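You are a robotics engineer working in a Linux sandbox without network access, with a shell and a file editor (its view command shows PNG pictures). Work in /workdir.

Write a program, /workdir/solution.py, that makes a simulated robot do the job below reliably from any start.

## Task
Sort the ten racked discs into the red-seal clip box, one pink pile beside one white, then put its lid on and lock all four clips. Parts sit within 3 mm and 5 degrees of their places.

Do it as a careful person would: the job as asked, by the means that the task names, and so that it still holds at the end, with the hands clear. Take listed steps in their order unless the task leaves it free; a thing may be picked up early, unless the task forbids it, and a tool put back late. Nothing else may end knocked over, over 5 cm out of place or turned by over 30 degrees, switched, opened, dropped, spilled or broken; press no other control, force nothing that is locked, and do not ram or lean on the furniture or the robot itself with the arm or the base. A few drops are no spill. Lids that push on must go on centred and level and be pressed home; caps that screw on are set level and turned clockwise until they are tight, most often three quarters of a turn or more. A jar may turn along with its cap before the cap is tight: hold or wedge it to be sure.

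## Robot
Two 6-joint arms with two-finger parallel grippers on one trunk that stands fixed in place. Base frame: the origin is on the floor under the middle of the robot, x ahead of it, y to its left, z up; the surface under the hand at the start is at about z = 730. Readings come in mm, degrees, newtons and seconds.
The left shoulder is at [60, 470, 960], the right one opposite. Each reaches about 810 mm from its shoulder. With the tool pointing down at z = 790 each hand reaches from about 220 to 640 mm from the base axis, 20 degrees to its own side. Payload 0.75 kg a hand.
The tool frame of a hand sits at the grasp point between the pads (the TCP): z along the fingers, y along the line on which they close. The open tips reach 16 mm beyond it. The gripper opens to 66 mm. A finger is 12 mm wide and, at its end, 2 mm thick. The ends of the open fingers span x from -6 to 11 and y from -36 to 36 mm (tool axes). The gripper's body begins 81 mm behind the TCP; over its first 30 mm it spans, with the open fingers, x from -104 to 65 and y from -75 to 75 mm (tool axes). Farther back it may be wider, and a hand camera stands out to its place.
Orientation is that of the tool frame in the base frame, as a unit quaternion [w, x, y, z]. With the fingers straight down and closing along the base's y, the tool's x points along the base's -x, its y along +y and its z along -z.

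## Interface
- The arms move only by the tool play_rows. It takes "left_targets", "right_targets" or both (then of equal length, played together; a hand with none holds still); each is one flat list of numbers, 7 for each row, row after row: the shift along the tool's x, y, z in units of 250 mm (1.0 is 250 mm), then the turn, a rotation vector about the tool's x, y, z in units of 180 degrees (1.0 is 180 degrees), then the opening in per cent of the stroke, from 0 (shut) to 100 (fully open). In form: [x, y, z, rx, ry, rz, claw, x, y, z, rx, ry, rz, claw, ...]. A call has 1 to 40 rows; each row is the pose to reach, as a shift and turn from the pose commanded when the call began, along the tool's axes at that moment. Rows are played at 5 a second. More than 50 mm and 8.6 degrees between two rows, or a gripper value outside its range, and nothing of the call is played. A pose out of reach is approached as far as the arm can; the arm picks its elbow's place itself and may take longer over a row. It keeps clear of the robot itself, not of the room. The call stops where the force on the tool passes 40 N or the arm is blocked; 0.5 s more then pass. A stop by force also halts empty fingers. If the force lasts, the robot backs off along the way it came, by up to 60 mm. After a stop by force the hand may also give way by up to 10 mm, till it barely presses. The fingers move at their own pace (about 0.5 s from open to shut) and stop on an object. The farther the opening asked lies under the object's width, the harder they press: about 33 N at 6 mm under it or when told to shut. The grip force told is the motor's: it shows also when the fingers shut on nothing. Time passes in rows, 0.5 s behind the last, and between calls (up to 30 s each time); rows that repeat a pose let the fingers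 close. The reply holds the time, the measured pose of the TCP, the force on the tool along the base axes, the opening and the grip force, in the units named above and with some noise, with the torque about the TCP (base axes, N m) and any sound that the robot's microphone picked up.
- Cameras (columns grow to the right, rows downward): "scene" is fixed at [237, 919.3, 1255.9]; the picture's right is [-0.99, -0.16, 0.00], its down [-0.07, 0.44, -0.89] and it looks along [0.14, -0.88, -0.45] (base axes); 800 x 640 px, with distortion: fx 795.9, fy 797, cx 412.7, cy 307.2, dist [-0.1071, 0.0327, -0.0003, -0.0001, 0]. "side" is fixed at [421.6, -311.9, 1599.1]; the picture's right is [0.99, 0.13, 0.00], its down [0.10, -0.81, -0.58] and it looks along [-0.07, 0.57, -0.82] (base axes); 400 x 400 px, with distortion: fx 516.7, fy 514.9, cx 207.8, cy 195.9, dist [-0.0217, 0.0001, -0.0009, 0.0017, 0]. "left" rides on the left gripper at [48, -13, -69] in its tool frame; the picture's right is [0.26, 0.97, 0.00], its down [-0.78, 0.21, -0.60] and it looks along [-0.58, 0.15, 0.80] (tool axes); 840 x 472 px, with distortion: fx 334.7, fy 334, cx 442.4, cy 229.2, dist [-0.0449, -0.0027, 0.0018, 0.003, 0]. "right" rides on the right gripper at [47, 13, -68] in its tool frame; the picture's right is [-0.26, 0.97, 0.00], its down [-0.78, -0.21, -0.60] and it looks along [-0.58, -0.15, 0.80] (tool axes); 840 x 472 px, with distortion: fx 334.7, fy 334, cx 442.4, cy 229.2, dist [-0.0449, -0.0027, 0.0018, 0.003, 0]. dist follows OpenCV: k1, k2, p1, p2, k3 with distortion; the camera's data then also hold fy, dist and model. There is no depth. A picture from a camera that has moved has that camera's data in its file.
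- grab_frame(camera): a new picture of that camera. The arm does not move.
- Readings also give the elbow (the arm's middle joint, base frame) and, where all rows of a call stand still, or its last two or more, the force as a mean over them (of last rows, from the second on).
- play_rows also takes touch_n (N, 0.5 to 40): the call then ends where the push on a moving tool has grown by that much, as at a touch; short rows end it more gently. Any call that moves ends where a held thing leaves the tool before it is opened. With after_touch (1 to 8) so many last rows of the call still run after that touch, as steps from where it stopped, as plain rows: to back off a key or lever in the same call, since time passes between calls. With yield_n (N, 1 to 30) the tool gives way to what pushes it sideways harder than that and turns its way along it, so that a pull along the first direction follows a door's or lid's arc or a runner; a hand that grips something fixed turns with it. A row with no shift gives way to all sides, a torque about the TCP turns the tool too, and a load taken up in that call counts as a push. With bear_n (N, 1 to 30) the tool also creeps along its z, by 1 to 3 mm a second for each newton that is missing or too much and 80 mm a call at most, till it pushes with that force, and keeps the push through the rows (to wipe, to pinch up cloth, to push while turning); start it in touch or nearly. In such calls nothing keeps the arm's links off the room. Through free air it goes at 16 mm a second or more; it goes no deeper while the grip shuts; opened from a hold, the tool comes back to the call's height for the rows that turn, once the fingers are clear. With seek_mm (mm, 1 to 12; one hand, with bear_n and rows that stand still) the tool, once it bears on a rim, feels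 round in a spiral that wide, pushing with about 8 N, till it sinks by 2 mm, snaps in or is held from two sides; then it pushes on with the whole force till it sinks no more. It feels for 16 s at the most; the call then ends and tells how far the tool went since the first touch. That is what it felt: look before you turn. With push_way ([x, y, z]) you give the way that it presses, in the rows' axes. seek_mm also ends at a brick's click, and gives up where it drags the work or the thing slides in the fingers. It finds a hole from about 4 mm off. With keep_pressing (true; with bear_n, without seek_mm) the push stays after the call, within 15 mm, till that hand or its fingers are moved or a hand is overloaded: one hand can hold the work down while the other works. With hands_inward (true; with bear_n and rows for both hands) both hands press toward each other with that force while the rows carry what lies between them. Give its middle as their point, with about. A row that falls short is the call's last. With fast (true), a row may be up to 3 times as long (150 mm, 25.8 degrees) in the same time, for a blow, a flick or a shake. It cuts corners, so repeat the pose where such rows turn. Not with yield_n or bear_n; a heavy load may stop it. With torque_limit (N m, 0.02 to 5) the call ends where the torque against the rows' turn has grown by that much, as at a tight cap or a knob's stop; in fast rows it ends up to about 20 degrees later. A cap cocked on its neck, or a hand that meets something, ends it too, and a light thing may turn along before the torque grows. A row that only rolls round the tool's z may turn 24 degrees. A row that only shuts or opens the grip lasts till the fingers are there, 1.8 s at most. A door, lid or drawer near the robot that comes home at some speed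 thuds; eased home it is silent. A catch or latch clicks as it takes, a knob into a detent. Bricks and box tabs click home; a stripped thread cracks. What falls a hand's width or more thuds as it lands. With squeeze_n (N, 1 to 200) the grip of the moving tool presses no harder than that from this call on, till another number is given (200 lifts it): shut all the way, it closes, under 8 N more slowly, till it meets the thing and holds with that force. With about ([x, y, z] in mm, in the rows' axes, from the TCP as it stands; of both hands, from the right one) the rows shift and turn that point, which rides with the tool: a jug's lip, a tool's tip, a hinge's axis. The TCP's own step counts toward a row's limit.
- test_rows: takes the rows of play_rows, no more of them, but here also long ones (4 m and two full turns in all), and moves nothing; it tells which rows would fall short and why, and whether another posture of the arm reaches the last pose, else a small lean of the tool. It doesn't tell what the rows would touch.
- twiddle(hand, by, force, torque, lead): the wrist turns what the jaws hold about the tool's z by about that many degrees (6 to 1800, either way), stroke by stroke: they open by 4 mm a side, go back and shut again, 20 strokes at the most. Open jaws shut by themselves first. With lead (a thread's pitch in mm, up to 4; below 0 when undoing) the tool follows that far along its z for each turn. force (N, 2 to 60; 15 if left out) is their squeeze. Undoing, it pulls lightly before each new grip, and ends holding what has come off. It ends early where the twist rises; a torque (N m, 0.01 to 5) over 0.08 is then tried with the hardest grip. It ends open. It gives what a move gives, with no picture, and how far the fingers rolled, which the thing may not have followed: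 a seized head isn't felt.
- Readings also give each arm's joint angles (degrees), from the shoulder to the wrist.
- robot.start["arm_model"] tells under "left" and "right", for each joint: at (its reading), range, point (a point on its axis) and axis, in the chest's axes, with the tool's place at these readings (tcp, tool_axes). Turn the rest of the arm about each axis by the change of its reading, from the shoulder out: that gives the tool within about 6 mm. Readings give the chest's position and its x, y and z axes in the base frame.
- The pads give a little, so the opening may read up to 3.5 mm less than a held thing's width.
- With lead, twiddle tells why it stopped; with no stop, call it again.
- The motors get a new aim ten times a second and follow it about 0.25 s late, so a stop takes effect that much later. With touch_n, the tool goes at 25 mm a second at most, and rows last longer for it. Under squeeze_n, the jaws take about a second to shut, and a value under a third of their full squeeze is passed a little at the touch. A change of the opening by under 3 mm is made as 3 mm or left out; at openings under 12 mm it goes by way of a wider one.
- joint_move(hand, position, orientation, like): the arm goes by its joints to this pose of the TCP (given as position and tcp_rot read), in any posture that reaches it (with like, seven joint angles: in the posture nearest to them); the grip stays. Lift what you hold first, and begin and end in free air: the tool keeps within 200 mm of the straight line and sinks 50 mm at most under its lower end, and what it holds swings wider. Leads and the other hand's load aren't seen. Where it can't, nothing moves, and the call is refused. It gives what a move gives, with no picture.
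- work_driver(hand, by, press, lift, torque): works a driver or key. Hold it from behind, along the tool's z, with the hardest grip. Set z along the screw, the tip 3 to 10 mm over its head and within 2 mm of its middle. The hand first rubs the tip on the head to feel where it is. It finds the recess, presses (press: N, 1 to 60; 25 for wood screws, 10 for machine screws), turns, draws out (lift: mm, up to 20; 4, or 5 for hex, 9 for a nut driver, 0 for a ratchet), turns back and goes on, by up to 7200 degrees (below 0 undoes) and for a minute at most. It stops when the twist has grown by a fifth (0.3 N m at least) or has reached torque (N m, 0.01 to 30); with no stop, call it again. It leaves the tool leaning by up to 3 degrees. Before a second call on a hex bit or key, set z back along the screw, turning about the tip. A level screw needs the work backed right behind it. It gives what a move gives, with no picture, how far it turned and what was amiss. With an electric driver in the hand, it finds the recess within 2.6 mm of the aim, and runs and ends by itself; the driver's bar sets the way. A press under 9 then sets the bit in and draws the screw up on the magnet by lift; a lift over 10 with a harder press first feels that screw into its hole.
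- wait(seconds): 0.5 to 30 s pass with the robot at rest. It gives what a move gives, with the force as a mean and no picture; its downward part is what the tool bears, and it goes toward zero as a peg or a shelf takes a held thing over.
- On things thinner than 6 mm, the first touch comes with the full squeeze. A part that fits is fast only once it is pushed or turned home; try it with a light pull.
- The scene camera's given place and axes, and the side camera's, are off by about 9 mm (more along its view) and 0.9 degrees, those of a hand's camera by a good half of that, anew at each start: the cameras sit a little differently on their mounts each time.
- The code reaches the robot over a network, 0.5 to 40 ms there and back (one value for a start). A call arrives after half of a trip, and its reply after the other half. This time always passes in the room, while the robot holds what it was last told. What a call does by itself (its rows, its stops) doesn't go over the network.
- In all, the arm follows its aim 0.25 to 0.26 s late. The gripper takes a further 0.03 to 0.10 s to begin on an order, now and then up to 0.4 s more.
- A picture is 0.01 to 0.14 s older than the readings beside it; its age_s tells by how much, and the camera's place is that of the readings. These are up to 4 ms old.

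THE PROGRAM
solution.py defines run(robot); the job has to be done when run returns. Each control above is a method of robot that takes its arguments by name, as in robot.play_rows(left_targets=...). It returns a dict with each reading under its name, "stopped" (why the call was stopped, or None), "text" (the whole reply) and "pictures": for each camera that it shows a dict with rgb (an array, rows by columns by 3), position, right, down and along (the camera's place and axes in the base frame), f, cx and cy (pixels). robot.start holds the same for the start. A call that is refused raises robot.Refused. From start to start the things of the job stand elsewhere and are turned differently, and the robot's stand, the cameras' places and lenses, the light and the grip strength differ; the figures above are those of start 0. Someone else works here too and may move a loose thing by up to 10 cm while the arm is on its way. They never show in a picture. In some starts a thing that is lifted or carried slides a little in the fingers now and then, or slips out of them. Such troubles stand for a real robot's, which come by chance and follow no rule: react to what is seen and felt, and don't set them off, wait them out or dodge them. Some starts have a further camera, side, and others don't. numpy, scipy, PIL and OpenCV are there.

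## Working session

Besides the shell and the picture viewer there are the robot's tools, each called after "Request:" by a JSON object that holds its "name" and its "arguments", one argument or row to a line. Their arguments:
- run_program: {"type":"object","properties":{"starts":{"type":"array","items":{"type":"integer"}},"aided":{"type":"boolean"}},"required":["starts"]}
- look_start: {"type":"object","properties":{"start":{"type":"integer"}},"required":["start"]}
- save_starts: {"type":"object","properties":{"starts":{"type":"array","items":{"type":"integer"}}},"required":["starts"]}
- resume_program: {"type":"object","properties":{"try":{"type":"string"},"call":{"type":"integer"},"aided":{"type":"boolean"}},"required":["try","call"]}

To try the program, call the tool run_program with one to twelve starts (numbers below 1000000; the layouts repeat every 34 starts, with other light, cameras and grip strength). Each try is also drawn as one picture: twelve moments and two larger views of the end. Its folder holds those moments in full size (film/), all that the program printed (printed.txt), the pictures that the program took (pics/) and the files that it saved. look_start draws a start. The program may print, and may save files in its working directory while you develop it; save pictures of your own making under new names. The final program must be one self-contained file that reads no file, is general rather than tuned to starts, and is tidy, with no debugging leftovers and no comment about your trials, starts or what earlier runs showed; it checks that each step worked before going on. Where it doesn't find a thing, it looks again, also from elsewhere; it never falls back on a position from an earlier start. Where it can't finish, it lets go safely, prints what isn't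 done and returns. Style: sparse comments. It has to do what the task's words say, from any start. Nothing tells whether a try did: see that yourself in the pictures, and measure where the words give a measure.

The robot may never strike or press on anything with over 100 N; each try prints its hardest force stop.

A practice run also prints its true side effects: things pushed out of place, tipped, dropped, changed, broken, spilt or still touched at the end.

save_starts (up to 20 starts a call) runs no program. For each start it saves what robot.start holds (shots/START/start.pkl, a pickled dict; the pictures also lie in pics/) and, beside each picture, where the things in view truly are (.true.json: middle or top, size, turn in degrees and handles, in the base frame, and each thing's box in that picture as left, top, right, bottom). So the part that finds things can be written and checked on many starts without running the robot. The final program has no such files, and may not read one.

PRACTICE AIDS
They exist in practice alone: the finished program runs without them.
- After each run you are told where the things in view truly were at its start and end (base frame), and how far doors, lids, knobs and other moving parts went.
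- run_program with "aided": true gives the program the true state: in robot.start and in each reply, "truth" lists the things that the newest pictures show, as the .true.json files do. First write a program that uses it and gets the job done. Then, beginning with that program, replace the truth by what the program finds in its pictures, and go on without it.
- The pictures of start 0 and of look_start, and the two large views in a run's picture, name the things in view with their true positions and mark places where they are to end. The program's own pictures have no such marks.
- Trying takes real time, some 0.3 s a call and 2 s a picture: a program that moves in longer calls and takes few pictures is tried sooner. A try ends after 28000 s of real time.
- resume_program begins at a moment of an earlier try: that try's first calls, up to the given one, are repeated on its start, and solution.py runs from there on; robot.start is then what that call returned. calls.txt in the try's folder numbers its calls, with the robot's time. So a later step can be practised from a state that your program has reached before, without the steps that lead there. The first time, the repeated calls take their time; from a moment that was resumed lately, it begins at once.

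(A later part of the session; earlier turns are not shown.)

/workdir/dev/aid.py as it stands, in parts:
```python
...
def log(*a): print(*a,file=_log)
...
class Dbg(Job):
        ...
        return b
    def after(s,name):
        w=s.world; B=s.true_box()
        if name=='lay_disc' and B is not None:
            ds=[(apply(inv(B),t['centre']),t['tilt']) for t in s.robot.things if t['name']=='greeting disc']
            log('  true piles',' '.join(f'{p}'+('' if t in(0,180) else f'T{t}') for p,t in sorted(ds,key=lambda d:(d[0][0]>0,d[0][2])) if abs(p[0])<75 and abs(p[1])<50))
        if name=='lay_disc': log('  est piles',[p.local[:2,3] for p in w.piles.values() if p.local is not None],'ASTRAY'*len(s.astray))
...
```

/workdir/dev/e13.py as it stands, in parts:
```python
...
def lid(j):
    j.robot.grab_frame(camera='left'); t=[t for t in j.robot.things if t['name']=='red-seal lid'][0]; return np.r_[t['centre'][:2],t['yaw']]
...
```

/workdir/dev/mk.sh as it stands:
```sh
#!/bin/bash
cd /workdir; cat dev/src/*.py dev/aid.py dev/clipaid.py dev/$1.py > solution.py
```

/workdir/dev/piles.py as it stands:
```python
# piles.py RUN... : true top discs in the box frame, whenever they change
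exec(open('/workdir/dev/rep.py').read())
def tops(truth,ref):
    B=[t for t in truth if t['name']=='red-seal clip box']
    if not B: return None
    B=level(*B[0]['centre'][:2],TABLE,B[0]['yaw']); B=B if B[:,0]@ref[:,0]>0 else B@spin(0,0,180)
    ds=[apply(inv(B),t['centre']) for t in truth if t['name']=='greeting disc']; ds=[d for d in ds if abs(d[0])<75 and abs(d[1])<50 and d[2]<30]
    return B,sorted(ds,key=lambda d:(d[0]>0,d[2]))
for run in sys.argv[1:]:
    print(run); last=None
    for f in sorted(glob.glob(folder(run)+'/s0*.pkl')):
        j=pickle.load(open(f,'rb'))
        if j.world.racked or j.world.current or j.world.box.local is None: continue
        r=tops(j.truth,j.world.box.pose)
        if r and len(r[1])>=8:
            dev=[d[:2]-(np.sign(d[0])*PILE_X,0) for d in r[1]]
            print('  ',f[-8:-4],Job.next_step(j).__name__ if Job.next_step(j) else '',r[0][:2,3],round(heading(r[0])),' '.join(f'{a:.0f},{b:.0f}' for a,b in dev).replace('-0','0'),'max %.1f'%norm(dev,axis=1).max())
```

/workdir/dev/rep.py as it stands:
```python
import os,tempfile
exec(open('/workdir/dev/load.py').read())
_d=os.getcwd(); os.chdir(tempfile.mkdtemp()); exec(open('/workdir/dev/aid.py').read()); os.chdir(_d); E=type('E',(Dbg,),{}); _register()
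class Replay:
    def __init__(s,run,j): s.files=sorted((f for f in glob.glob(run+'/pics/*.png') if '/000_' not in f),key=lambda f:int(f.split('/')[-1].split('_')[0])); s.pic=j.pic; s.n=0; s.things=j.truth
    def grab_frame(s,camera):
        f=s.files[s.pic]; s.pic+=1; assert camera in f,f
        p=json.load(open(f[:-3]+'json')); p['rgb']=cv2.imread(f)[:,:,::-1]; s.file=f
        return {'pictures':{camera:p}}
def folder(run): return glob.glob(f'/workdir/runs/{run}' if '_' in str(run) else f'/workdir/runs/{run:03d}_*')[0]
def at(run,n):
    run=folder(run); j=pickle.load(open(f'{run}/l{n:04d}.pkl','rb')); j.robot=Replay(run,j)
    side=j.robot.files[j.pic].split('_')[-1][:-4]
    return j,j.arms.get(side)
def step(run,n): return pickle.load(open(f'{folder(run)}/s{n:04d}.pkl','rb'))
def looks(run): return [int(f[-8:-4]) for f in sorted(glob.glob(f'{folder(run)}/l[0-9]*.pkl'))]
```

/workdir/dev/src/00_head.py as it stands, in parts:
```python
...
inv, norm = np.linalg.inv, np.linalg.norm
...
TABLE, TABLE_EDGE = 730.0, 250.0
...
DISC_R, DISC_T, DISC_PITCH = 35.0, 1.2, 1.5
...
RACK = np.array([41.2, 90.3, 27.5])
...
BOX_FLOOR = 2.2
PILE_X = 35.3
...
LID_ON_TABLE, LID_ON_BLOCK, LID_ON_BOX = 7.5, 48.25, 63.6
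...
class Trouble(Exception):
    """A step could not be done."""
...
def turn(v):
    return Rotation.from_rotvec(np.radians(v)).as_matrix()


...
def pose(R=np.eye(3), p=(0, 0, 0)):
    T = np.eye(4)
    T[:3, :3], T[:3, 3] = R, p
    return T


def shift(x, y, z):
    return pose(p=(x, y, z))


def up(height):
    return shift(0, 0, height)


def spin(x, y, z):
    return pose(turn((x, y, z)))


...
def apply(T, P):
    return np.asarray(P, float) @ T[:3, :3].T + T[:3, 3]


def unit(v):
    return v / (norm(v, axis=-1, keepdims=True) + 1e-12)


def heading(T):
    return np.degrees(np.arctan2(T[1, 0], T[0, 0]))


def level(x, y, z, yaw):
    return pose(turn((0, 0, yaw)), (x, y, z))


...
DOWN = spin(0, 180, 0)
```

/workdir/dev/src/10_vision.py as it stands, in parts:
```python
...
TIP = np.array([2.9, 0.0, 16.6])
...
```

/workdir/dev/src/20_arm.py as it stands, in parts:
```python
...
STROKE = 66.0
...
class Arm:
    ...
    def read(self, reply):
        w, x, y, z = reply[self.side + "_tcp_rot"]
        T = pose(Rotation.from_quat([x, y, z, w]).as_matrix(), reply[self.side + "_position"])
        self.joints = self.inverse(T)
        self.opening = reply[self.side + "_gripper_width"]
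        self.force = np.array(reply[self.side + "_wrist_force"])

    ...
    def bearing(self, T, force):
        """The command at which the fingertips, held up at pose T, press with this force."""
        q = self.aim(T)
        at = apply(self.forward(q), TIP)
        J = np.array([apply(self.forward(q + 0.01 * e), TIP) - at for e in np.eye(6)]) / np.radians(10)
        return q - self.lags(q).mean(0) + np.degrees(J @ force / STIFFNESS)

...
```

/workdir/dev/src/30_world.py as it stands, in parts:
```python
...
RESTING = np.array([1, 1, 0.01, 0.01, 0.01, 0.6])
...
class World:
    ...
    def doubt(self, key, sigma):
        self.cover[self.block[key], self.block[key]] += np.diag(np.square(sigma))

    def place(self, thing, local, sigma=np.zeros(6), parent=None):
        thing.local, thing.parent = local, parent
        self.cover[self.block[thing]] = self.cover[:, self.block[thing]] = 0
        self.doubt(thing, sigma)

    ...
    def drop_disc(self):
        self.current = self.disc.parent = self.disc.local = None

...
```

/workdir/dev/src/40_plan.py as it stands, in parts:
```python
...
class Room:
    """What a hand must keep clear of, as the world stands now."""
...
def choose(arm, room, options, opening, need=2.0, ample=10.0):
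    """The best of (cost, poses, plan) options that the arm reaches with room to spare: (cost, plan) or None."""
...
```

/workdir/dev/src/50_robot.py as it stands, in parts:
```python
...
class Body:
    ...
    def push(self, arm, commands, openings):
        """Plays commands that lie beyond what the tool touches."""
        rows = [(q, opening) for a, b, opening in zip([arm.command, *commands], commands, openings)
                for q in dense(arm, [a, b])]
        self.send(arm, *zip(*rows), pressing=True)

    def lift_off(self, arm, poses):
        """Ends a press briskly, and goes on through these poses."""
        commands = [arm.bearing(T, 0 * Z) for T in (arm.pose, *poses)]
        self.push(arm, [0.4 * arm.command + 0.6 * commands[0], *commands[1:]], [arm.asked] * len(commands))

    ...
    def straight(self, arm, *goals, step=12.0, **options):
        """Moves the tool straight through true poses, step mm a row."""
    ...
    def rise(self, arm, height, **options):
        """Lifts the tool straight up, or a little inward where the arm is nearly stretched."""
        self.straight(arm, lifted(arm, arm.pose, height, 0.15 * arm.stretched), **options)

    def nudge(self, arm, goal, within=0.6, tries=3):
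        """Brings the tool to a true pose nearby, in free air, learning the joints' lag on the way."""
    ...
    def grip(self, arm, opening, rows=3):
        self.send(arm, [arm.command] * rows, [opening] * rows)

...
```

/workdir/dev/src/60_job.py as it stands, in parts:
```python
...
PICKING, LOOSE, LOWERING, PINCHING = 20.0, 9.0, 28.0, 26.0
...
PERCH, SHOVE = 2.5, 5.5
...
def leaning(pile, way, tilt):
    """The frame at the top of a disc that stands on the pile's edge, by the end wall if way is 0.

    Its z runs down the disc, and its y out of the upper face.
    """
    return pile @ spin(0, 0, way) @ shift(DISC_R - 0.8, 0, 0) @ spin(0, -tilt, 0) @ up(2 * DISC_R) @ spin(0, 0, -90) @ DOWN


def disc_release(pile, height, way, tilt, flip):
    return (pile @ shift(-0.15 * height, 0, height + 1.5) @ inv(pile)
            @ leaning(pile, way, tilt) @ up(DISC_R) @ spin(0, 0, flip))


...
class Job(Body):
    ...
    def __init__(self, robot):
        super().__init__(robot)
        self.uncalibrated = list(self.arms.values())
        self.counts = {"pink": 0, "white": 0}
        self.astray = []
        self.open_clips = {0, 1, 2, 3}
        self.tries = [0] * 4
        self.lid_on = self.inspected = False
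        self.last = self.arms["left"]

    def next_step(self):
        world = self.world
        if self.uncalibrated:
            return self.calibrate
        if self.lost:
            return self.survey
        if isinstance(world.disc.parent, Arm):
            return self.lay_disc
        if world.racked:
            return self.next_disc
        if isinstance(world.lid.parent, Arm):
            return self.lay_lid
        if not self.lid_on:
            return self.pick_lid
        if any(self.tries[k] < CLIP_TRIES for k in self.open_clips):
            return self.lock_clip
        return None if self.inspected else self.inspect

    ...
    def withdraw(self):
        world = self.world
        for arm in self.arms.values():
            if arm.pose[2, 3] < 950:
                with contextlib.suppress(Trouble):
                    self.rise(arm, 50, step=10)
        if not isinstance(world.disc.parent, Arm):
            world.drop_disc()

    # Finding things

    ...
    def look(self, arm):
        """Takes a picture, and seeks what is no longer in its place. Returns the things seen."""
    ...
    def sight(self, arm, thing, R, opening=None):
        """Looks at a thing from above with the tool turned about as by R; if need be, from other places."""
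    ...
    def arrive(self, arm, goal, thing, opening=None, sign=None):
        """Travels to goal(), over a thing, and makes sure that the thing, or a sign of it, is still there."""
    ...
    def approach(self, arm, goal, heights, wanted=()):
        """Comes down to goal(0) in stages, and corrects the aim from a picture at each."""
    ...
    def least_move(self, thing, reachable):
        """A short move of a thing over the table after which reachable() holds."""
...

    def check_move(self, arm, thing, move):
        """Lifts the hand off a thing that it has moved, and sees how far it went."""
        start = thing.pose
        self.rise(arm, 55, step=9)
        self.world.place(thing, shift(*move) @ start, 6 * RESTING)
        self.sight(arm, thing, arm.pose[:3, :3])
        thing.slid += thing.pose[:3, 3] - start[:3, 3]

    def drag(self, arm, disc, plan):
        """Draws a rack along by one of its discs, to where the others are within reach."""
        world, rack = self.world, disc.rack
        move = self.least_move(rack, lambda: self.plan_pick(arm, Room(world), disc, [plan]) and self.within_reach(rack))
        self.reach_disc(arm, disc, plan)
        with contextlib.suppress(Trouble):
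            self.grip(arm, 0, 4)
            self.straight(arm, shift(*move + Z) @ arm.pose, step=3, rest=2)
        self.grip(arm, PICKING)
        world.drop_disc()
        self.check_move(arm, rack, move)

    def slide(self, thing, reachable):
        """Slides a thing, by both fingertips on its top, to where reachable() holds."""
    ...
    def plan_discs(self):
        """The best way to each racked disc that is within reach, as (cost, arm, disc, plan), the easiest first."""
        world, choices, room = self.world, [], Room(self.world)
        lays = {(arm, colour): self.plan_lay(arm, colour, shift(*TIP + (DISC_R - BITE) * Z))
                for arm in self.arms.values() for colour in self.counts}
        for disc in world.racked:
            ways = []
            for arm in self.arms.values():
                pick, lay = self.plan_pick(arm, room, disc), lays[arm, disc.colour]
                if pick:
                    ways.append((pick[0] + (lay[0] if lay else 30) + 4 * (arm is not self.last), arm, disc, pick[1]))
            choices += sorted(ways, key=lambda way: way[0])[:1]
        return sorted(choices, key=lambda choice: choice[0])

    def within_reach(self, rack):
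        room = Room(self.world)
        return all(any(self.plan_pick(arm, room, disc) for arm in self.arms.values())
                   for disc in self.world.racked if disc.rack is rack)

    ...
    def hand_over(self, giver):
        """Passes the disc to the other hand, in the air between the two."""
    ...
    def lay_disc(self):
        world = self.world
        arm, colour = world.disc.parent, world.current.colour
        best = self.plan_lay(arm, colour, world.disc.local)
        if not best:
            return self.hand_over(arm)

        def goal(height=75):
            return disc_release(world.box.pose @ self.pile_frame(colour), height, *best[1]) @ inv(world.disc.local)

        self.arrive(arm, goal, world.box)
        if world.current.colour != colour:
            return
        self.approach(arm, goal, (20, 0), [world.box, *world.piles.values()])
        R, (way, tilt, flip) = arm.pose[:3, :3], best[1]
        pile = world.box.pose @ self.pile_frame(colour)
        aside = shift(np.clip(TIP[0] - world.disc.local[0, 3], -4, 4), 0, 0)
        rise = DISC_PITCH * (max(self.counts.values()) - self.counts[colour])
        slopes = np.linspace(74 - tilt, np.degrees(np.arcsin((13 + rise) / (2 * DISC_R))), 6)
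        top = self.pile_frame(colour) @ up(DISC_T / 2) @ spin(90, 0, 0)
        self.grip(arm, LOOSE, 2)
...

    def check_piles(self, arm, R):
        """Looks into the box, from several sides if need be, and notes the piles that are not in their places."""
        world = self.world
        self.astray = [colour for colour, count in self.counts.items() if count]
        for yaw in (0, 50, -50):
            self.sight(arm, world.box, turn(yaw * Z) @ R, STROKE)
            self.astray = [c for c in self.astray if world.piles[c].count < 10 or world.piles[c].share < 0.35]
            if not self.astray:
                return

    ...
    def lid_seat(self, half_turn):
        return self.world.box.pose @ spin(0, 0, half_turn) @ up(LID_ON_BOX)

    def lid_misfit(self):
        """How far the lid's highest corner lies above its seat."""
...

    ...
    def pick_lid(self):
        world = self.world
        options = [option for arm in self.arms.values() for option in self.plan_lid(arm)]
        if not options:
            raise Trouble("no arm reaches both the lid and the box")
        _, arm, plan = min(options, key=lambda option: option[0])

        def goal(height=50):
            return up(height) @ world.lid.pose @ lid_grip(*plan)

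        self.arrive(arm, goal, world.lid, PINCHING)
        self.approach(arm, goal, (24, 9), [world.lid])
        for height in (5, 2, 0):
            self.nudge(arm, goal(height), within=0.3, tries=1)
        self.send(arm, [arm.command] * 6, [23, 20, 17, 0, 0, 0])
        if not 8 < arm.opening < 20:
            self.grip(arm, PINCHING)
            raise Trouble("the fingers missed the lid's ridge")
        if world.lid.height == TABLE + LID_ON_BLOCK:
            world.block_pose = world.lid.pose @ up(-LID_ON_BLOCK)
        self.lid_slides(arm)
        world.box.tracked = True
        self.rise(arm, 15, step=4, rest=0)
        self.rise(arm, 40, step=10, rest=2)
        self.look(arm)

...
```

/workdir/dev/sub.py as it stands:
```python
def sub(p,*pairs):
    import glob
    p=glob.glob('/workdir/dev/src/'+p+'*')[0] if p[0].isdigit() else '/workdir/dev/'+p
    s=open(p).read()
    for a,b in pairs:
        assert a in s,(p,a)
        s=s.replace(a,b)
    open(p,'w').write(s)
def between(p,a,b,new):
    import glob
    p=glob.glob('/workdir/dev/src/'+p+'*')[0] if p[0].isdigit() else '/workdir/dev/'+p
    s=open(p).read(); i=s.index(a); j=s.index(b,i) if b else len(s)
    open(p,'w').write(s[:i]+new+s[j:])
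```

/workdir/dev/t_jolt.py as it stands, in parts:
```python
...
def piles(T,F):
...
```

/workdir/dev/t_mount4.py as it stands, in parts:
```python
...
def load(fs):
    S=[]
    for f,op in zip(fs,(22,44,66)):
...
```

```bash
cd /workdir; cat dev/t_lays2.py; python3 dev/t_lays.py '06[0-4]_*'; python3 dev/t_lays2.py '06[0-4]_*' | cut -c1-250
```

```text
exec(open('/workdir/dev/t_lays.py').read().split("if __name__")[0])
R=[r for r in lays(*sys.argv[1:]) if r['lean'] and abs(r['new'][1])<12]; g=lambda f:np.array([f(r) for r in R])
y0,y1,f0,new,n,rel=g(lambda r:r['lean'][0][0][1]),g(lambda r:r['lean'][-1][0][1]),g(lambda r:r['lean'][0][2]),g(lambda r:r['new'][1]),g(lambda r:r['n']),g(lambda r:r['e'][1])
hx=g(lambda r:r['held'][0]); ey=g(lambda r:r['err'][1])
print(len(R),'looks',np.bincount(g(lambda r:len(r['lean']))))
for k in range(6):
    m=n==k; print(k,'release',rel[m].std().round(2),'first',y0[m].std().round(2),'>2:',(abs(y0[m])>2).sum(),'last',y1[m].std().round(2),'>1.5:',(abs(y1[m])>1.5).sum(),'new',new[m].std().round(2),'new-last',(new-y1)[m].mean().round(2),(new-y1)[m].std().round(2))
print('corr first vs release, finger, erry',[np.corrcoef(y0,v)[0,1].round(2) for v in (rel,f0,ey)],'new-last vs erry',np.corrcoef(new-y1,ey)[0,1].round(2), 'vs last-finger',np.corrcoef(new-y1,y1-g(lambda r:r['lean'][-1][2]))[0,1].round(2))
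for r in R:
    if abs(r['new'][1])>2.2 or np.linalg.norm(r['moved'])>2 or abs(r['lean'][0][0][1])>3: print(r['run'],r['at'],r['side'],r['n'],r['plan'],'err',r['err'],'hx',r['held'][0],[(l[0][1],l[2]) for l in r['lean']].__repr__().replace('np.float64',''),'new',r['new'],'mv',r['moved'])
320
err [ 0.2 -0.1 -0.5] [0.6 0.7 0.7] new [-0.1  0.3] [0.6 2. ] >2.5 9 moved [-0.1  0.1] [0.9 0.6] >2: 8
errz -9 -2 5 errz -2.6 new [-0.3 -0.1] [0.3 2.4] moved [-0.   0.1] >2: 0
errz -2 -1 58 errz -1.4 new [-0.1  0.4] [0.6 1.1] moved [-0.4  0.1] >2: 3
errz -1 0 196 errz -0.5 new [-0.1  0.4] [0.6 2.3] moved [-0.1  0.1] >2: 2
errz 0 1 56 errz 0.3 new [0.1 0.1] [0.5 1. ] moved [-0.  -0.2] >2: 2
errz 1 2 3 errz 1.2 new [-0.3 -0.3] [0.5 1.1] moved [ 0.1 -0.1] >2: 0
errz 2 9 2 errz 3.5 new [0.5 0. ] [0. 1.] moved [-1.9  1. ] >2: 1
errx -1.5 -0.5 34 errz 0.0 new [-0.1 -0.2] [0.5 1.1] moved [-0.2  0.2] >2: 2
errx -0.5 0.5 190 errz -0.5 new [-0.   0.2] [0.5 1. ] moved [-0.1 -0. ] >2: 2
errx 0.5 1.5 90 errz -0.9 new [-0.2  0.7] [0.8 3.3] moved [-0.1  0.1] >2: 3
errx 1.5 9 6 errz -1.1 new [-0.1  1. ] [0.3 1.3] moved [-2.   0.4] >2: 1
heldz 0 30 1 errz 2.8 new [ 0.5 -1. ] [0. 0.] moved [-1.4  0.3] >2: 0
heldz 30 32 12 errz -0.1 new [-0.1 -0.2] [0.3 0.9] moved [-0.1  0.1] >2: 0
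heldz 32 33 30 errz -0.7 new [-0.1  0.3] [0.4 1.2] moved [0.  0.1] >2: 0
heldz 33 34 167 errz -0.5 new [-0.1  0.4] [0.7 2.5] moved [-0.2  0.1] >2: 6
heldz 34 35 74 errz -0.6 new [-0.   0.2] [0.4 1. ] moved [-0.  0.] >2: 2
heldz 35 37 34 errz -0.8 new [-0.   0.4] [0.6 1.1] moved [-0.1  0.2] >2: 0
heldz 37 50 2 errz -2.7 new [-0.1 -2.7] [0.4 1.6] moved [-0.4 -0.2] >2: 0
n 0 1 66 errz -0.8 new [-0.1  0.3] [0.4 0.9] moved [nan nan] >2: 0
n 1 2 66 errz -0.4 new [-0.1  0.3] [0.4 0.8] moved [ 0.2 -0. ] >2: 0
n 2 3 65 errz -0.5 new [-0.1  0.5] [0.9 3.9] moved [-0.2  0.2] >2: 1
n 3 4 63 errz -0.4 new [-0.   0.1] [0.6 1.2] moved [-0.3 -0. ] >2: 5
n 4 5 30 errz -0.8 new [-0.   0.3] [0.5 1.3] moved [-0.2  0. ] >2: 1
n 5 6 30 errz -0.7 new [0.  0.3] [0.4 1. ] moved [-0.3  0.2] >2: 1
tilt 8 16 25 errz -0.2 new [-0.1 -0.4] [0.5 1.2] moved [-0.6  0.1] >2: 3
tilt 16 24 54 errz -0.4 new [-0.   0.2] [0.4 0.9] moved [-0.  0.] >2: 0
tilt 24 32 235 errz -0.6 new [-0.1  0.3] [0.5 1.1] moved [-0.1  0.1] >2: 5
tilt 32 50 5 errz -1.0 new [-0.1 -0.4] [0.4 0.6] moved [-0.4 -0.1] >2: 0
319 looks [  0 181  96  42]
0 release 0.7 first 0.9 >2: 2 last 0.44 >1.5: 1 new 0.9 new-last 0.29 0.82
1 release 0.58 first 0.87 >2: 1 last 0.47 >1.5: 0 new 0.82 new-last 0.23 0.74
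2 release 1.17 first 1.03 >2: 3 last 0.54 >1.5: 1 new 1.22 new-last 0.13 1.2
3 release 0.85 first 1.14 >2: 4 last 0.55 >1.5: 1 new 1.16 new-last 0.12 0.94
4 release 0.82 first 1.31 >2: 3 last 0.91 >1.5: 1 new 1.31 new-last 0.39 0.8
5 release 0.89 first 1.17 >2: 4 last 0.54 >1.5: 1 new 1.01 new-last 0.09 0.85
corr first vs release, finger, erry [np.float64(0.05), np.float64(0.14), np.float64(-0.1)] new-last vs erry -0.35 vs last-finger 0.12
060_start102 #355 l 5 (0, 24, 0) err [ 1.3  0.1 -1. ] hx 2.6 [((3.1), 4.9), ((1.5), 2.0), ((1.6), 2.8)] new [0.3 0.9] mv [-0.7 -0.7]
060_start109 #292 l 3 (0, 24, 0) err [-0.2  1.3 -0.4] hx 5.1 [((-0.6), -1.9)] new [-0.4 -3.3] mv [ 0.5 -0.9]
060_start96 #167 r 3 (0, 24, 180) err [ 1.2  0.4 -1.2] hx 2.8 [((-0.4), 1.2)] new [-2.7 -1.6] mv [-2.1 -0.7]
060_start96 #203 r 4 (0, 24, 180) err [ 0.7  1.8 -1.2] hx 2.4 [((-1.1), -2.8), ((-1.5), -1.8), ((-0.9), -0.4)] new [ 0.3 -2. ] mv [-0.3 -2. ]
060_start96 #353 l 2 (0, 8, 180) err [-0.8  0.1  4.2] hx 3.1 [((-2.3), 1.9), ((1.4), 6.0), ((1.4), 5.3)] new [0.4 1. ] mv [-2.3  1.7]
060_start96 #396 l 3 (0, 8, 0) err [ 0.1  1.  -0.9] hx 2.7 [((-1.1), 1.6), ((0.8), 5.3), ((0.4), 4.5)] new [ 0.5 -0.6] mv [-4.1 -0.1]
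062_start111 #358 l 5 (0, 24, 180) err [ 0.7  0.2 -1.2] hx 3.7 [((0.4), 1.6)] new [-0.3  2.4] mv [0. 0.]
062_start111 #399 l 3 (0, 16, 0) err [-0.1  1.  -0.3] hx 3.3 [((0.0), -0.2)] new [-0.3 -2.4] mv [-0.  0.]
062_start122 #283 l 2 (0, 16, 180) err [ 0.7  0.8 -0.4] hx 3.4 [((-3.3), -1.2), ((-0.2), 4.1)] new [-0.3  0.2] mv [-1.1  1.5]
062_start123 #153 l 0 (0, 24, 0) err [ 0.6  0.6 -0.6] hx 2.5 [((-0.9), -1.1), ((0.4), 1.4)] new [ 0.3 -2.5] mv [nan nan]
063_start109 #406 l 3 (0, 24, 180) err [-0.6  2.1  0.5] hx 1.4 [((-3.7), -0.1), ((-2.5), 2.3), ((-2.3), 3.0)] new [-0.5 -3.4] mv [-2.3  0. ]
063_start113 #253 r 3 (0, 24, 180) err [ 1.6  0.9 -2.9] hx 1.3 [((-0.0), -1.1)] new [-0.5  2.3] mv [0. 0.]
063_start128 #211 l 3 (0, 24, 0) err [ 0.4 -1.1  0.2] hx 3.4 [((0.4), -0.2)] new [0. 2.] mv [-3.6 -0.4]
063_start128 #245 l 2 (0, 8, 0) err [-0.8 -0.1 -1.4] hx 3.6 [((-2.4), 0.1), ((-0.4), 3.9)] new [-0.9 -2.4] mv [-0.9 -0.4]
063_start128 #343 l 4 (0, 24, 180) err [-0.5  0.9 -1.2] hx 3.5 [((1.8), 0.7), ((1.5), -2.4), ((1.3), -4.8)] new [-0.9  2.4] mv [-0.4  1.4]
063_start132 #346 l 4 (0, 24, 0) err [ 0.8 -1.2 -2.9] hx -0.9 [((-4.0), 2.4)] new [ 0.2 -4.2] mv [0. 0.]
063_start87 #215 r 2 (0, 8, 0) err [-0.   0.1 -0.5] hx 1.5 [((-0.2), -0.5)] new [-0.1 -3.7] mv [0. 0.]
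064_start131 #374 l 4 (0, 24, 0) err [ 1.1 -1.3 -0.3] hx 0.9 [((1.1), 0.3), ((0.2), -1.6)] new [0.1 2.3] mv [1.  0.1]
064_start131 #432 l 5 (0, 24, 0) err [ 3.1 -1.5 -1.1] hx 2.3 [((0.9), -0.4), ((0.8), -3.7), ((0.5), -6.5)] new [0.1 2.3] mv [-8.   1.7]
064_start150 #345 r 3 (0, 8, 0) err [ 1.2 -0.1 -0.5] hx 0.6 [((-2.0), -1.4), ((0.7), 1.7), ((0.6), 1.5)] new [-0.2  0.7] mv [-1.  2.]/workdir/dev/t_lays.py:32: RuntimeWarning: Mean of empty slice
  if m.any(): print(name,a,b,m.sum(),'errz %.1f'%err[m,2].mean(),'new',new[m].mean(0),new[m].std(0),'moved',np.nanmean(mv[m],0),'>2:',(np.linalg.norm(mv[m],axis=1)>2).sum())
```

```bash
cd /workdir; python3 - <<'E'
exec(open('/workdir/dev/sub.py').read())
sub('60',("""    return (pile @ shift(-0.15 * height, 0, height + 1.5) @ inv(pile)
            @ leaning(pile, way, tilt) @ up(DISC_R) @ spin(0, 0, flip))
""","""    return leaning(pile @ shift(-1.5 - 0.15 * height, 0, height), way, tilt) @ up(DISC_R - 2.5) @ spin(0, 0, flip)


def blade(end, side, lean, flip, out, height):
    \"\"\"The pose, in the box's frame, of a disc that stands on edge beside a pile.\"\"\"
    foot = shift(end * (PILE_X - 2), side * (DISC_R + DISC_T / 2 + 0.9 + out), BOX_FLOOR + 0.3 + height)
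    return foot @ spin(4 * side, 0, 0) @ up(DISC_R) @ spin(0, lean, 0) @ spin(0, 0, flip) @ DOWN
"""),
("self.lid_on = self.inspected = False","self.squared = self.lid_on = self.inspected = False"),
("""                    ways.append((pick[0] + (lay[0] if lay else 30) + 4 * (arm is not self.last), arm, disc, pick[1]))
""","""                    # Piles that grow together keep each other at their ends of the box.
                    cost = pick[0] + (lay[0] if lay else 30) + 4 * (arm is not self.last) + 6 * self.counts[disc.colour]
                    ways.append((cost, arm, disc, pick[1]))
"""),
("""            return self.hand_over(arm)

""","""            return self.hand_over(arm)
        if not world.racked and not self.squared:
            self.squared = True
            for side, end in ((1, 1), (1, -1), (-1, -1), (-1, 1)):
                self.square_pile(arm, end, side)
            return

"""),
("""    def check_piles(self""","""    def square_pile(self, arm, end, side):
        \"\"\"With the last disc as a blade, pushes back in line whatever juts out from one side of a pile.\"\"\"
        world = self.world

        def at(plan, out, height):
            return world.box.pose @ blade(end, side, *plan, out, height) @ inv(world.disc.local)

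        options = [(abs(plan[0]) / 5, [at(plan, 4, 70), at(plan, 4, 2), at(plan, 0, 0)], plan)
                   for plan in itertools.product(range(-30, 31, 10), (0, 180))]
        best = choose(arm, Room(world), options, 2, need=1.5, ample=4)
        if not best:
            return

        def goal(height=70):
            return at(best[1], 4, height)

        self.arrive(arm, goal, world.box)
        self.approach(arm, goal, (20, 2), [world.box, *world.piles.values()])
        self.straight(arm, at(best[1], 1.5, 0.5), step=2, rest=2)
        self.nudge(arm, at(best[1], 0, 0), within=0.4, tries=2)
        self.straight(arm, goal(3), step=3, rest=0)
        self.straight(arm, goal(), step=14)
        for pile in world.piles.values():
            world.doubt(pile, (1, 0, 1, 0, 0, 0))

    def check_piles(self"""))
sub('aid.py',("""    def after(s,name):
""","""    def square_pile(s,arm,end,side):
        n=s.robot.n; log('  square',end,side); super().square_pile(arm,end,side)
        if s.robot.n==n: log('  SKIPPED')
    def after(s,name):
"""))
E
python3 - <<'E'
exec(open('/workdir/dev/load.py').read())
np.set_printoptions(precision=1,suppress=True)
for side in (1,-1):
    T=blade(1,side,0,0,4,2); print(T[:3,3],apply(T,(0,0,35)),apply(T,(0,0,-17)))
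T=disc_release(np.eye(4),0,0,24,0); print(apply(T,(0,0,35)))
E
cat dev/load.py; dev/mk.sh full; timeout 550 python3 dev/smoke.py 3 2>&1 | tail -3
```

```text
[33.3 38.1 39.4] [33.3 40.5  4.5] [33.3 36.9 56.4]
[ 33.3 -38.1  39.4] [ 33.3 -40.5   4.5] [ 33.3 -36.9  56.4]
[31.7 -0.   2.3]
import glob,pickle,json,time,sys
for _f in sorted(glob.glob('/workdir/dev/src/*.py')): exec(compile(open(_f).read(),_f,'exec'))
np.set_printoptions(precision=2,suppress=True,linewidth=170)
def start(s): return pickle.load(open(f'/workdir/shots/{s}/start.pkl','rb'))
def layout(s):
    th={}
    for f in glob.glob(f'/workdir/shots/{s%34}/pics/*.true.json'):
        for t in json.load(open(f))['things']: th[(t['name'],tuple(t['centre']))]=t
    th=list(th.values()); o={}
    for k,n,z in(('box','red-seal clip box',TABLE),('lid','red-seal lid',TABLE+LID_ON_BLOCK)):
        t=[t for t in th if t['name']==n][0]; o[k]=level(*t['centre'][:2],z,t['yaw'])
    ds=[t for t in th if t['name']=='greeting disc']; ds.sort(key=lambda t:-t['centre'][1])
    o['racks']=[level(*np.mean([t['centre'][:2] for t in g],0),TABLE,g[0]['yaw']) for g in(ds[:5],ds[5:])]
    return o
WALL=[635,635,685,685,585,585,585,535,585,585,635,635,635,585,585,585,585,585,685,585,585,585,585,585,585,585,585,685,635,735,635,585,585,585]
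def perr(T,U): return np.r_[T[:2,3]-U[:2,3],(heading(T)-heading(U)+90)%180-90]
3 calls 481 t=513 cpu=6 {'pink': 6, 'white': 4} True [] []
```

```bash
cd /workdir; for d in runs/06[0-4]_*; do n=$(grep -c snap $d/log.txt); s=$(awk '/^== /{st=$3; k[st]++} /snap/{printf "%s%d ", st, k[st]}' $d/log.txt); echo -n "${d#runs/}:$s| "; done; echo; grep -B3 -A3 snap runs/060_start108/log.txt runs/062_start118/log.txt | cut -c1-200
```

```text
060_start102:lay_lid1 | 060_start103:lay_lid1 | 060_start105:lay_lid1 | 060_start107:lay_lid1 | 060_start108:lock_clip1 | 060_start109:lay_lid1 | 060_start110:lay_lid1 | 060_start111:lay_lid4 | 060_start113:| 060_start114:lay_lid2 | 060_start115:lay_lid2 | 060_start96:lay_lid1 | 061_start108:| 062_start108:lay_lid2 | 062_start111:lay_lid1 | 062_start113:| 062_start116:lay_lid2 | 062_start118:lock_clip1 | 062_start119:lay_lid1 | 062_start120:lock_clip1 | 062_start122:lock_clip1 | 062_start123:lay_lid1 | 062_start124:lay_lid1 | 062_start126:lay_lid1 | 062_start127:lay_lid1 | 063_start109:lay_lid1 | 063_start113:lay_lid1 | 063_start128:lay_lid2 | 063_start129:lay_lid1 | 063_start132:lay_lid1 | 063_start134:lock_clip1 | 063_start147:lay_lid1 | 063_start87:lay_lid2 | 064_start104:lay_lid1 | 064_start113:lay_lid1 | 064_start131:lay_lid1 | 064_start134:lay_lid1 | 064_start150:lay_lid1 | 064_start151:lay_lid1 | 
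runs/060_start108/log.txt-== #443 lock_clip t=517 wall=576,121,-0.8,s11 
runs/060_start108/log.txt-  #445 l t0.1 o61.0 corr[ 0.  -0.2 -0.2] r0:93/104 lid:97/106 Elid[-5.3  1.8  0.4]
runs/060_start108/log.txt-  #449 l t0.1 o61.0 corr[-0.  -0.2 -0.2] r0:86/104 lid:94/104 Elid[-5.2  1.7  0.4]
runs/060_start108/log.txt:   #453 play_rows None ['heard: snap']
runs/060_start108/log.txt-   #454 play_rows None ['heard: click']
runs/060_start108/log.txt-  #457 l t0.1 o45.1 corr[ 0.4 -0.1 -0.3] r0:95/99 lid:104/108 Elid[-3.9  2.2  0.5]
runs/060_start108/log.txt-== #457 lock_clip t=540 wall=576,120,-0.8,s11 
--
runs/062_start118/log.txt-== #458 lock_clip t=534 wall=582,-47,-0.3,s13 
runs/062_start118/log.txt-  #460 r t0.1 o60.7 corr[ 0.2  0.4 -0.1] r0:20/20 r1:49/50 lid:77/77 Elid[-0.9 -1.2 -0.3]
runs/062_start118/log.txt-  #464 r t0.1 o60.7 corr[-0.  -0.2 -0.3] r0:16/16 r1:35/37 lid:74/74 Elid[-0.9 -1.  -0.3]
runs/062_start118/log.txt:   #467 play_rows None ['heard: snap']
runs/062_start118/log.txt-   #468 play_rows None ['heard: click']
runs/062_start118/log.txt-  #471 r t0.1 o45.9 corr[ 0.2 -0.1 -0.2] r0:35/35 r1:28/29 lid:72/73 Elid[-0.6 -1.8 -0.1]
runs/062_start118/log.txt-== #471 lock_clip t=563 wall=583,-47,-0.3,s13 
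```

```bash
cd /workdir; python3 - <<'E'
exec(open('/workdir/dev/sub.py').read())
between('60',"        self.snaps = 0\n","    # Clips",'''        with contextlib.suppress(Trouble):
            for height in (9, 4, 0):
                self.nudge(arm, goal(height), within=0.4, tries=1)
        if world.lid.parent is not arm:
            raise Trouble("the lid has slipped")
        seat, pinch, perch = self.lid_seat(half_turn), arm.opening, goal(0)
        self.grip(arm, PINCHING - 2)
        self.lid_laid = True
        world.place(world.lid, seat, (3, 3, 3, 2, 2, 2))
        world.doubt(world.box, 4 * RESTING)
        world.lid.height = TABLE + LID_ON_BOX
        for thing in (world.box, *world.piles.values()):
            thing.tracked = False
        way = -unit(seat[:3, :2] @ corner)
        self.straight(arm, shift(*((arm.opening - pinch) / 2 + SHOVE) * way) @ perch, step=2, rest=2)
        self.straight(arm, shift(*-2 * way + 4 * Z) @ arm.pose, step=4, rest=0)
        self.rise(arm, 40, step=10)

    def check_lid(self):
        """The lid snaps as it goes home. One that has not, but lies low and level, is pressed down."""
        world, arm = self.world, self.last
        for yaw in (0, 60):
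            self.sight(arm, world.lid, turn(yaw * Z) @ arm.pose[:3, :3], STROKE)
        if not self.snaps and abs(self.lid_misfit()) < 2.5:
            self.press_lid(arm)
        self.lid_laid = self.lid_on = self.snaps > 0
        if not self.lid_on:
            raise Trouble("the lid is not seated")
        world.lid.height, world.box.tracked = TABLE + LID_ON_BOX, False
        world.place(world.lid, self.lid_level(), RESTING)
        world.place(world.box, up(-LID_ON_BOX), parent=world.lid)

    def press_lid(self, arm):
        grips = [level(0, 0, -2, yaw) @ DOWN @ shift(*-TIP) for yaw in range(0, 360, 30)]
        options = [(0, [self.lid_level() @ G, up(45) @ self.lid_level() @ G], G) for G in grips]
        best = choose(arm, Room(self.world, [self.world.lid, self.world.box], pressing=True), options, 40)
        if not best:
            return self.slide(self.world.lid, None)

        def goal(height=45):
            return up(height) @ self.lid_level() @ best[1]

        self.arrive(arm, goal, self.world.lid, 40)
        stages = ((30, 0), (16, 0), (7, 0), (0, 14), (0, 18), (0, 18), (0, 18))
        self.push(arm, [arm.bearing(goal(height), -press * Z) for height, press in stages], [40] * len(stages))
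        self.lift_off(arm, [goal(height) for height in (10, 25, 45)])
        self.world.doubt(self.world.lid, 3 * RESTING)
        self.look(arm)

''')
E
grep -n "slide\b\|slide(" dev/src/*.py
```

```text
dev/src/30_world.py:211:    def follow_slide(self, view, thing):
dev/src/60_job.py:189:        if held is world.lid and held not in seen and world.follow_slide(view, held):
dev/src/60_job.py:203:        """The hand sees its disc edge on, so it takes the scene camera to show a slide in the fingers."""
dev/src/60_job.py:208:                world.follow_slide(view, world.disc)
dev/src/60_job.py:335:    def slide(self, thing, reachable):
dev/src/60_job.py:422:        return self.slide(racked[0].rack, lambda: self.within_reach(racked[0].rack))
dev/src/60_job.py:685:            return self.slide(self.world.lid, None)
dev/src/60_job.py:743:            return self.slide(world.lid, self.plan_clips)
```

```bash
cd /workdir; python3 - <<'E'
exec(open('/workdir/dev/sub.py').read())
between('60',"    def check_lid(","    # Clips",'''    def check_lid(self):
        """The lid snaps as it goes home. One that has not, but lies low and level, is pressed down."""
        world, arm = self.world, self.last
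        for yaw in (0, 60):
            self.sight(arm, world.lid, turn(yaw * Z) @ arm.pose[:3, :3], STROKE)
        if not self.snaps and abs(self.lid_misfit()) < 2.5:
            with contextlib.suppress(Trouble):
                self.press_on(world.lid, 0 * Z)
        self.lid_laid = self.lid_on = self.snaps > 0 or abs(self.lid_misfit()) < 0.8
        if not self.lid_on:
            raise Trouble("the lid is not seated")
        self.cover_box(level(*world.lid.pose[:2, 3], TABLE + LID_ON_BOX, heading(world.lid.pose)), RESTING)
        world.place(world.box, up(-LID_ON_BOX), parent=world.lid)

''')
between('60',"    def check_move(","    def drag(",'''    def check_move(self, arm, thing, move):
        """Sees how far a thing has gone that the hand was to move."""
        start = thing.pose
        self.world.place(thing, shift(*move) @ start, 6 * RESTING)
        self.sight(arm, thing, arm.pose[:3, :3])
        thing.slid += thing.pose[:3, 3] - start[:3, 3]

''')
between('60',"    def slide(","    # Discs",'''    def press_on(self, thing, move):
        """Presses both fingertips on top of a thing, and slides it over the table by this move."""
        world = self.world
        spots = [(0, 0, -2)] if thing is world.lid else [(0, y, RACK[2]) for y in (-18, 18, -54, 54)]
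        grips = [level(*spot, yaw) @ DOWN @ shift(*-TIP) for spot in spots for yaw in range(0, 360, 30)]
        options = [(0, [thing.pose @ G, shift(*move) @ thing.pose @ G, up(45) @ thing.pose @ G], G) for G in grips]
        room = Room(world, [world.lid, world.box] if thing is world.lid else [thing])
        choices = [(*best, arm) for arm in self.arms.values() if (best := choose(arm, room, options, 40))]
        if not choices:
            raise Trouble(f"no arm reaches the {thing.kind}")
        _, grip, arm = min(choices, key=lambda choice: choice[0])
        self.arrive(arm, lambda: up(45) @ thing.pose @ grip, thing, 40)
        self.straight(arm, up(24) @ thing.pose @ grip, step=8)
        stages = [(height * Z, 0 * Z) for height in (16, 7)] + [(0 * Z, -14 * Z)]
        stages += [(share * move, -14 * Z + 5.5 * unit(move)) for share in np.linspace(0, 1, 3 + int(norm(move) / 5))]
        commands = [arm.bearing(shift(*way) @ thing.pose @ grip, force) for way, force in stages]
        self.push(arm, commands, [40] * len(commands))
        self.lift_off(arm, [up(height) @ arm.pose for height in (10, 25, 50)])
        self.check_move(arm, thing, move)

''')
sub('60',("""        world.drop_disc()
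        self.check_move(arm, rack, move)""","""        world.drop_disc()
        self.rise(arm, 55, step=9)
        self.check_move(arm, rack, move)"""),
("        return self.slide(racked[0].rack, lambda: self.within_reach(racked[0].rack))","        rack = racked[0].rack\n        return self.press_on(rack, self.least_move(rack, lambda: self.within_reach(rack)))"),
("self.slide(world.lid, self.plan_clips)","self.press_on(world.lid, self.least_move(world.lid, self.plan_clips))"),
("""        world.place(world.lid, seat, (3, 3, 3, 2, 2, 2))
        world.doubt(world.box, 4 * RESTING)
        world.lid.height = TABLE + LID_ON_BOX
        for thing in (world.box, *world.piles.values()):
            thing.tracked = False
""","""        self.cover_box(seat, (3, 3, 3, 2, 2, 2))
        world.doubt(world.box, 4 * RESTING)
"""),
("""    def check_lid(self):""",'''    def cover_box(self, T, sigma):
        """Notes that the lid lies on the box, and hides it."""
        world = self.world
        world.place(world.lid, T, sigma)
        world.lid.height = TABLE + LID_ON_BOX
        for thing in (world.box, *world.piles.values()):
            thing.tracked = False

    def check_lid(self):'''),
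("            return self.pick_lid\n","            return self.check_lid if self.lid_laid or self.snaps else self.pick_lid\n"),
("self.squared = self.lid_on","self.squared = self.lid_laid = self.lid_on"),
("""        _, arm, plan = min(options, key=lambda option: option[0])

        def goal(height=50):""","""        _, arm, plan = min(options, key=lambda option: option[0])
        self.last = arm

        def goal(height=50):"""),
("""        if not 8 < arm.opening < 20:
            self.grip(arm, PINCHING)
            raise Trouble("the fingers missed the lid's ridge")
""","""        if self.snaps or not 8 < arm.opening < 20:
            self.grip(arm, PINCHING)
            raise Trouble("the lid has snapped on" if self.snaps else "the fingers missed the lid's ridge")
"""))
E
grep -n "snaps" dev/src/*.py dev/smoke.py; grep -n "snap" runs/0[3-6]*/log.txt | awk -F: '{print $1}' | uniq -c | awk '$1>1' | head
```

```text
dev/src/50_robot.py:13:        self.clicks = self.snaps = 0
dev/src/50_robot.py:18:        self.snaps += reply["text"].count("snap")
dev/src/60_job.py:97:            return self.check_lid if self.lid_laid or self.snaps else self.pick_lid
dev/src/60_job.py:610:        if self.snaps or not 8 < arm.opening < 20:
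dev/src/60_job.py:612:            raise Trouble("the lid has snapped on" if self.snaps else "the fingers missed the lid's ridge")
dev/src/60_job.py:676:        """The lid snaps as it goes home. One that has not, but lies low and level, is pressed down."""
dev/src/60_job.py:680:        if not self.snaps and abs(self.lid_misfit()) < 2.5:
dev/src/60_job.py:683:        self.lid_laid = self.lid_on = self.snaps > 0 or abs(self.lid_misfit()) < 0.8
      2 runs/051_start0/log.txt
```

```bash
cd /workdir; grep -n "snap" runs/051_start0/log.txt | cut -c1-200; python3 - <<'E'
exec(open('/workdir/dev/sub.py').read())
sub('60',("""        self.lid_laid = self.lid_on = self.snaps > 0 or abs(self.lid_misfit()) < 0.8
        if not self.lid_on:
            raise""","""        self.lid_laid = self.lid_on = abs(self.lid_misfit()) < (6 if self.snaps else 0.8)
        if not self.lid_on:
            self.snaps = 0
            raise"""))
E
sed -n 1,200p dev/smoke.py | cut -c1-220 | tail -32
```

```text
25:    self.snaps += reply["text"].count("snap")
27:AttributeError: 'E' object has no attribute 'snaps'
            for h,v in(('left',left_targets),('right',right_targets)):
                if v is None: continue
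                v=np.reshape(v,(-1,7)); assert 1<=len(v)<=40; r.rows+=len(v)+2.5; Ts=[r.T[h]]+[r.T[h]@g.twist(np.r_[x[:3]*250,x[3:6]*180]) for x in v]
                for a,b in zip(Ts,Ts[1:]): d,an=g.gap(a,b); assert d<50 and an<8.6,(d,an)
                j=r.job; r.T[h]=Ts[-1]; lo=0.3 if j.world.racked and not getattr(j,'skip',0) or j.world.current else 15
                r.o[h]=max(v[-1,6]*.66,lo)
                if r.T[h][2,3]<(815 if j.lid_on else 830): text='heard: click' if j.lid_on else 'heard: snap'
            return r.reply(text)
        def joint_move(r,hand,position,orientation):
            w,x,y,z=orientation; r.T[hand]=g.pose(g.Rotation.from_quat([x,y,z,w]).as_matrix(),position); return r.reply()
        def wait(r,seconds): return r.reply()
        def grab_frame(r,camera):
            p=dict(st['pictures'][camera]); p['rgb']=p['rgb'][:40,:40]; r.n+=1; return {'pictures':{camera:p},'text':'','stopped':None}
    r=Robot(); init=g.Body.__init__
    def new_init(j,robot): init(j,robot); r.job=j
    g.Body.__init__=new_init
    def update(w,view,things=None):
        if w.lid.local is None:
            w.place(w.box,lay['box']); w.place(w.lid,lay['lid'])
            for a,b in zip(w.racks,lay['racks']): w.place(a,b)
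            for i,d in enumerate(w.racked): d.weight=1; d.red=.2*(i%5 in(0,2,3))
        ts=[t for t in w.things if t.local is not None and t.tracked]
        for t in ts: t.count=t.visible=99; t.share=1
        return ts
    g.World.update=update; G['fit_mount']=lambda shots,m:(m,1); g.World.find_wall=lambda w,v:(w.place(w.wall,g.shift(wall or L['WALL'][s%34],0,730)),setattr(w,'wall_score',9)); G['flap_haze']=lambda *a:0.
    if 'mark' in G: G['mark']=lambda *a:None
    t=time.time(); G['run'](r); j=r.job
    print(s,'calls',r.n,f't={r.rows/5:.0f} cpu={time.time()-t:.0f}',j.counts,j.lid_on,list(j.open_clips),[t.slid[:2].round() for t in j.world.loose if t.slid.any()],flush=True)
    return j
if __name__=='__main__':
    for a in sys.argv[1:]:
        a=[int(x) for x in a.split(':')]; trial(*a)
```

```bash
cd /workdir; sed -i "s/text='heard: click' if j.lid_on else 'heard: snap'/text='heard: click' if j.lid_on else 'heard: snap'*j.lid_laid/" dev/smoke.py; cat dev/src/*.py > solution.py; timeout 570 python3 dev/smoke.py 3 11 19 2>&1 | tail -8; dev/mk.sh full; cat dev/sumr.py | head -40
```

```text
3 calls 481 t=513 cpu=9 {'pink': 6, 'white': 4} True [] []
11 calls 470 t=513 cpu=7 {'pink': 6, 'white': 4} True [] [array([-34.,   0.])]
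19 calls 459 t=526 cpu=7 {'pink': 5, 'white': 5} True [] [array([9., 0.]), array([-16.,   0.]), array([9., 0.])]
# sumr.py RUN : one short block per start
exec(open('/workdir/dev/rep.py').read())
exec(open('/workdir/dev/piles.py').read().split('for run in')[0].split('\n',2)[2])
for d in sorted(glob.glob(f'/workdir/runs/{int(sys.argv[1]):03d}_*')):
    if sys.argv[2:] and d.split('start')[-1] not in sys.argv[2:]: continue
    L=open(d+'/log.txt').read().split('\n'); steps=[l for l in L if l.startswith('==')]
    print(d.split('/')[-1],'steps',len(steps),' '.join(steps[-1].split()[1:4]),'misfit',[l.split()[1] for l in L if 'misfit' in l][::1],'heard',re.findall(r"heard: ([a-z, ]+)",' '.join(L)))
    n=''
    for l in L:
        if l.startswith('=='): n=' '.join(l.split()[1:3])
        if 'TROUBLE' in l or 'Error' in l: print('    ',n,l[:110])
    o=[]; last=None
    for f in sorted(glob.glob(d+'/s0*.pkl')):
        j=pickle.load(open(f,'rb'))
        if j.world.racked or j.world.current or j.world.box.local is None: continue
        r=tops(j.truth,j.world.box.pose)
        if r and len(r[1])>=8:
            dev=[p[:2]-(np.sign(p[0])*PILE_X,0) for p in r[1]]; mv='' if last is None else '(%.0fmm %.0fd)'%gap(last,r[0]); last=r[0]
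            o.append(f'{Job.next_step(j).__name__[:6] if Job.next_step(j) else ""}{mv}:{norm(dev,axis=1).max():.1f}')
            if len(o)==1: first=dev
    if o: print('    ',' '.join(o)); [print('      ',' '.join(f'{a:.0f},{b:.0f}' for a,b in x).replace('-0','0')) for x in (first,dev)]
```

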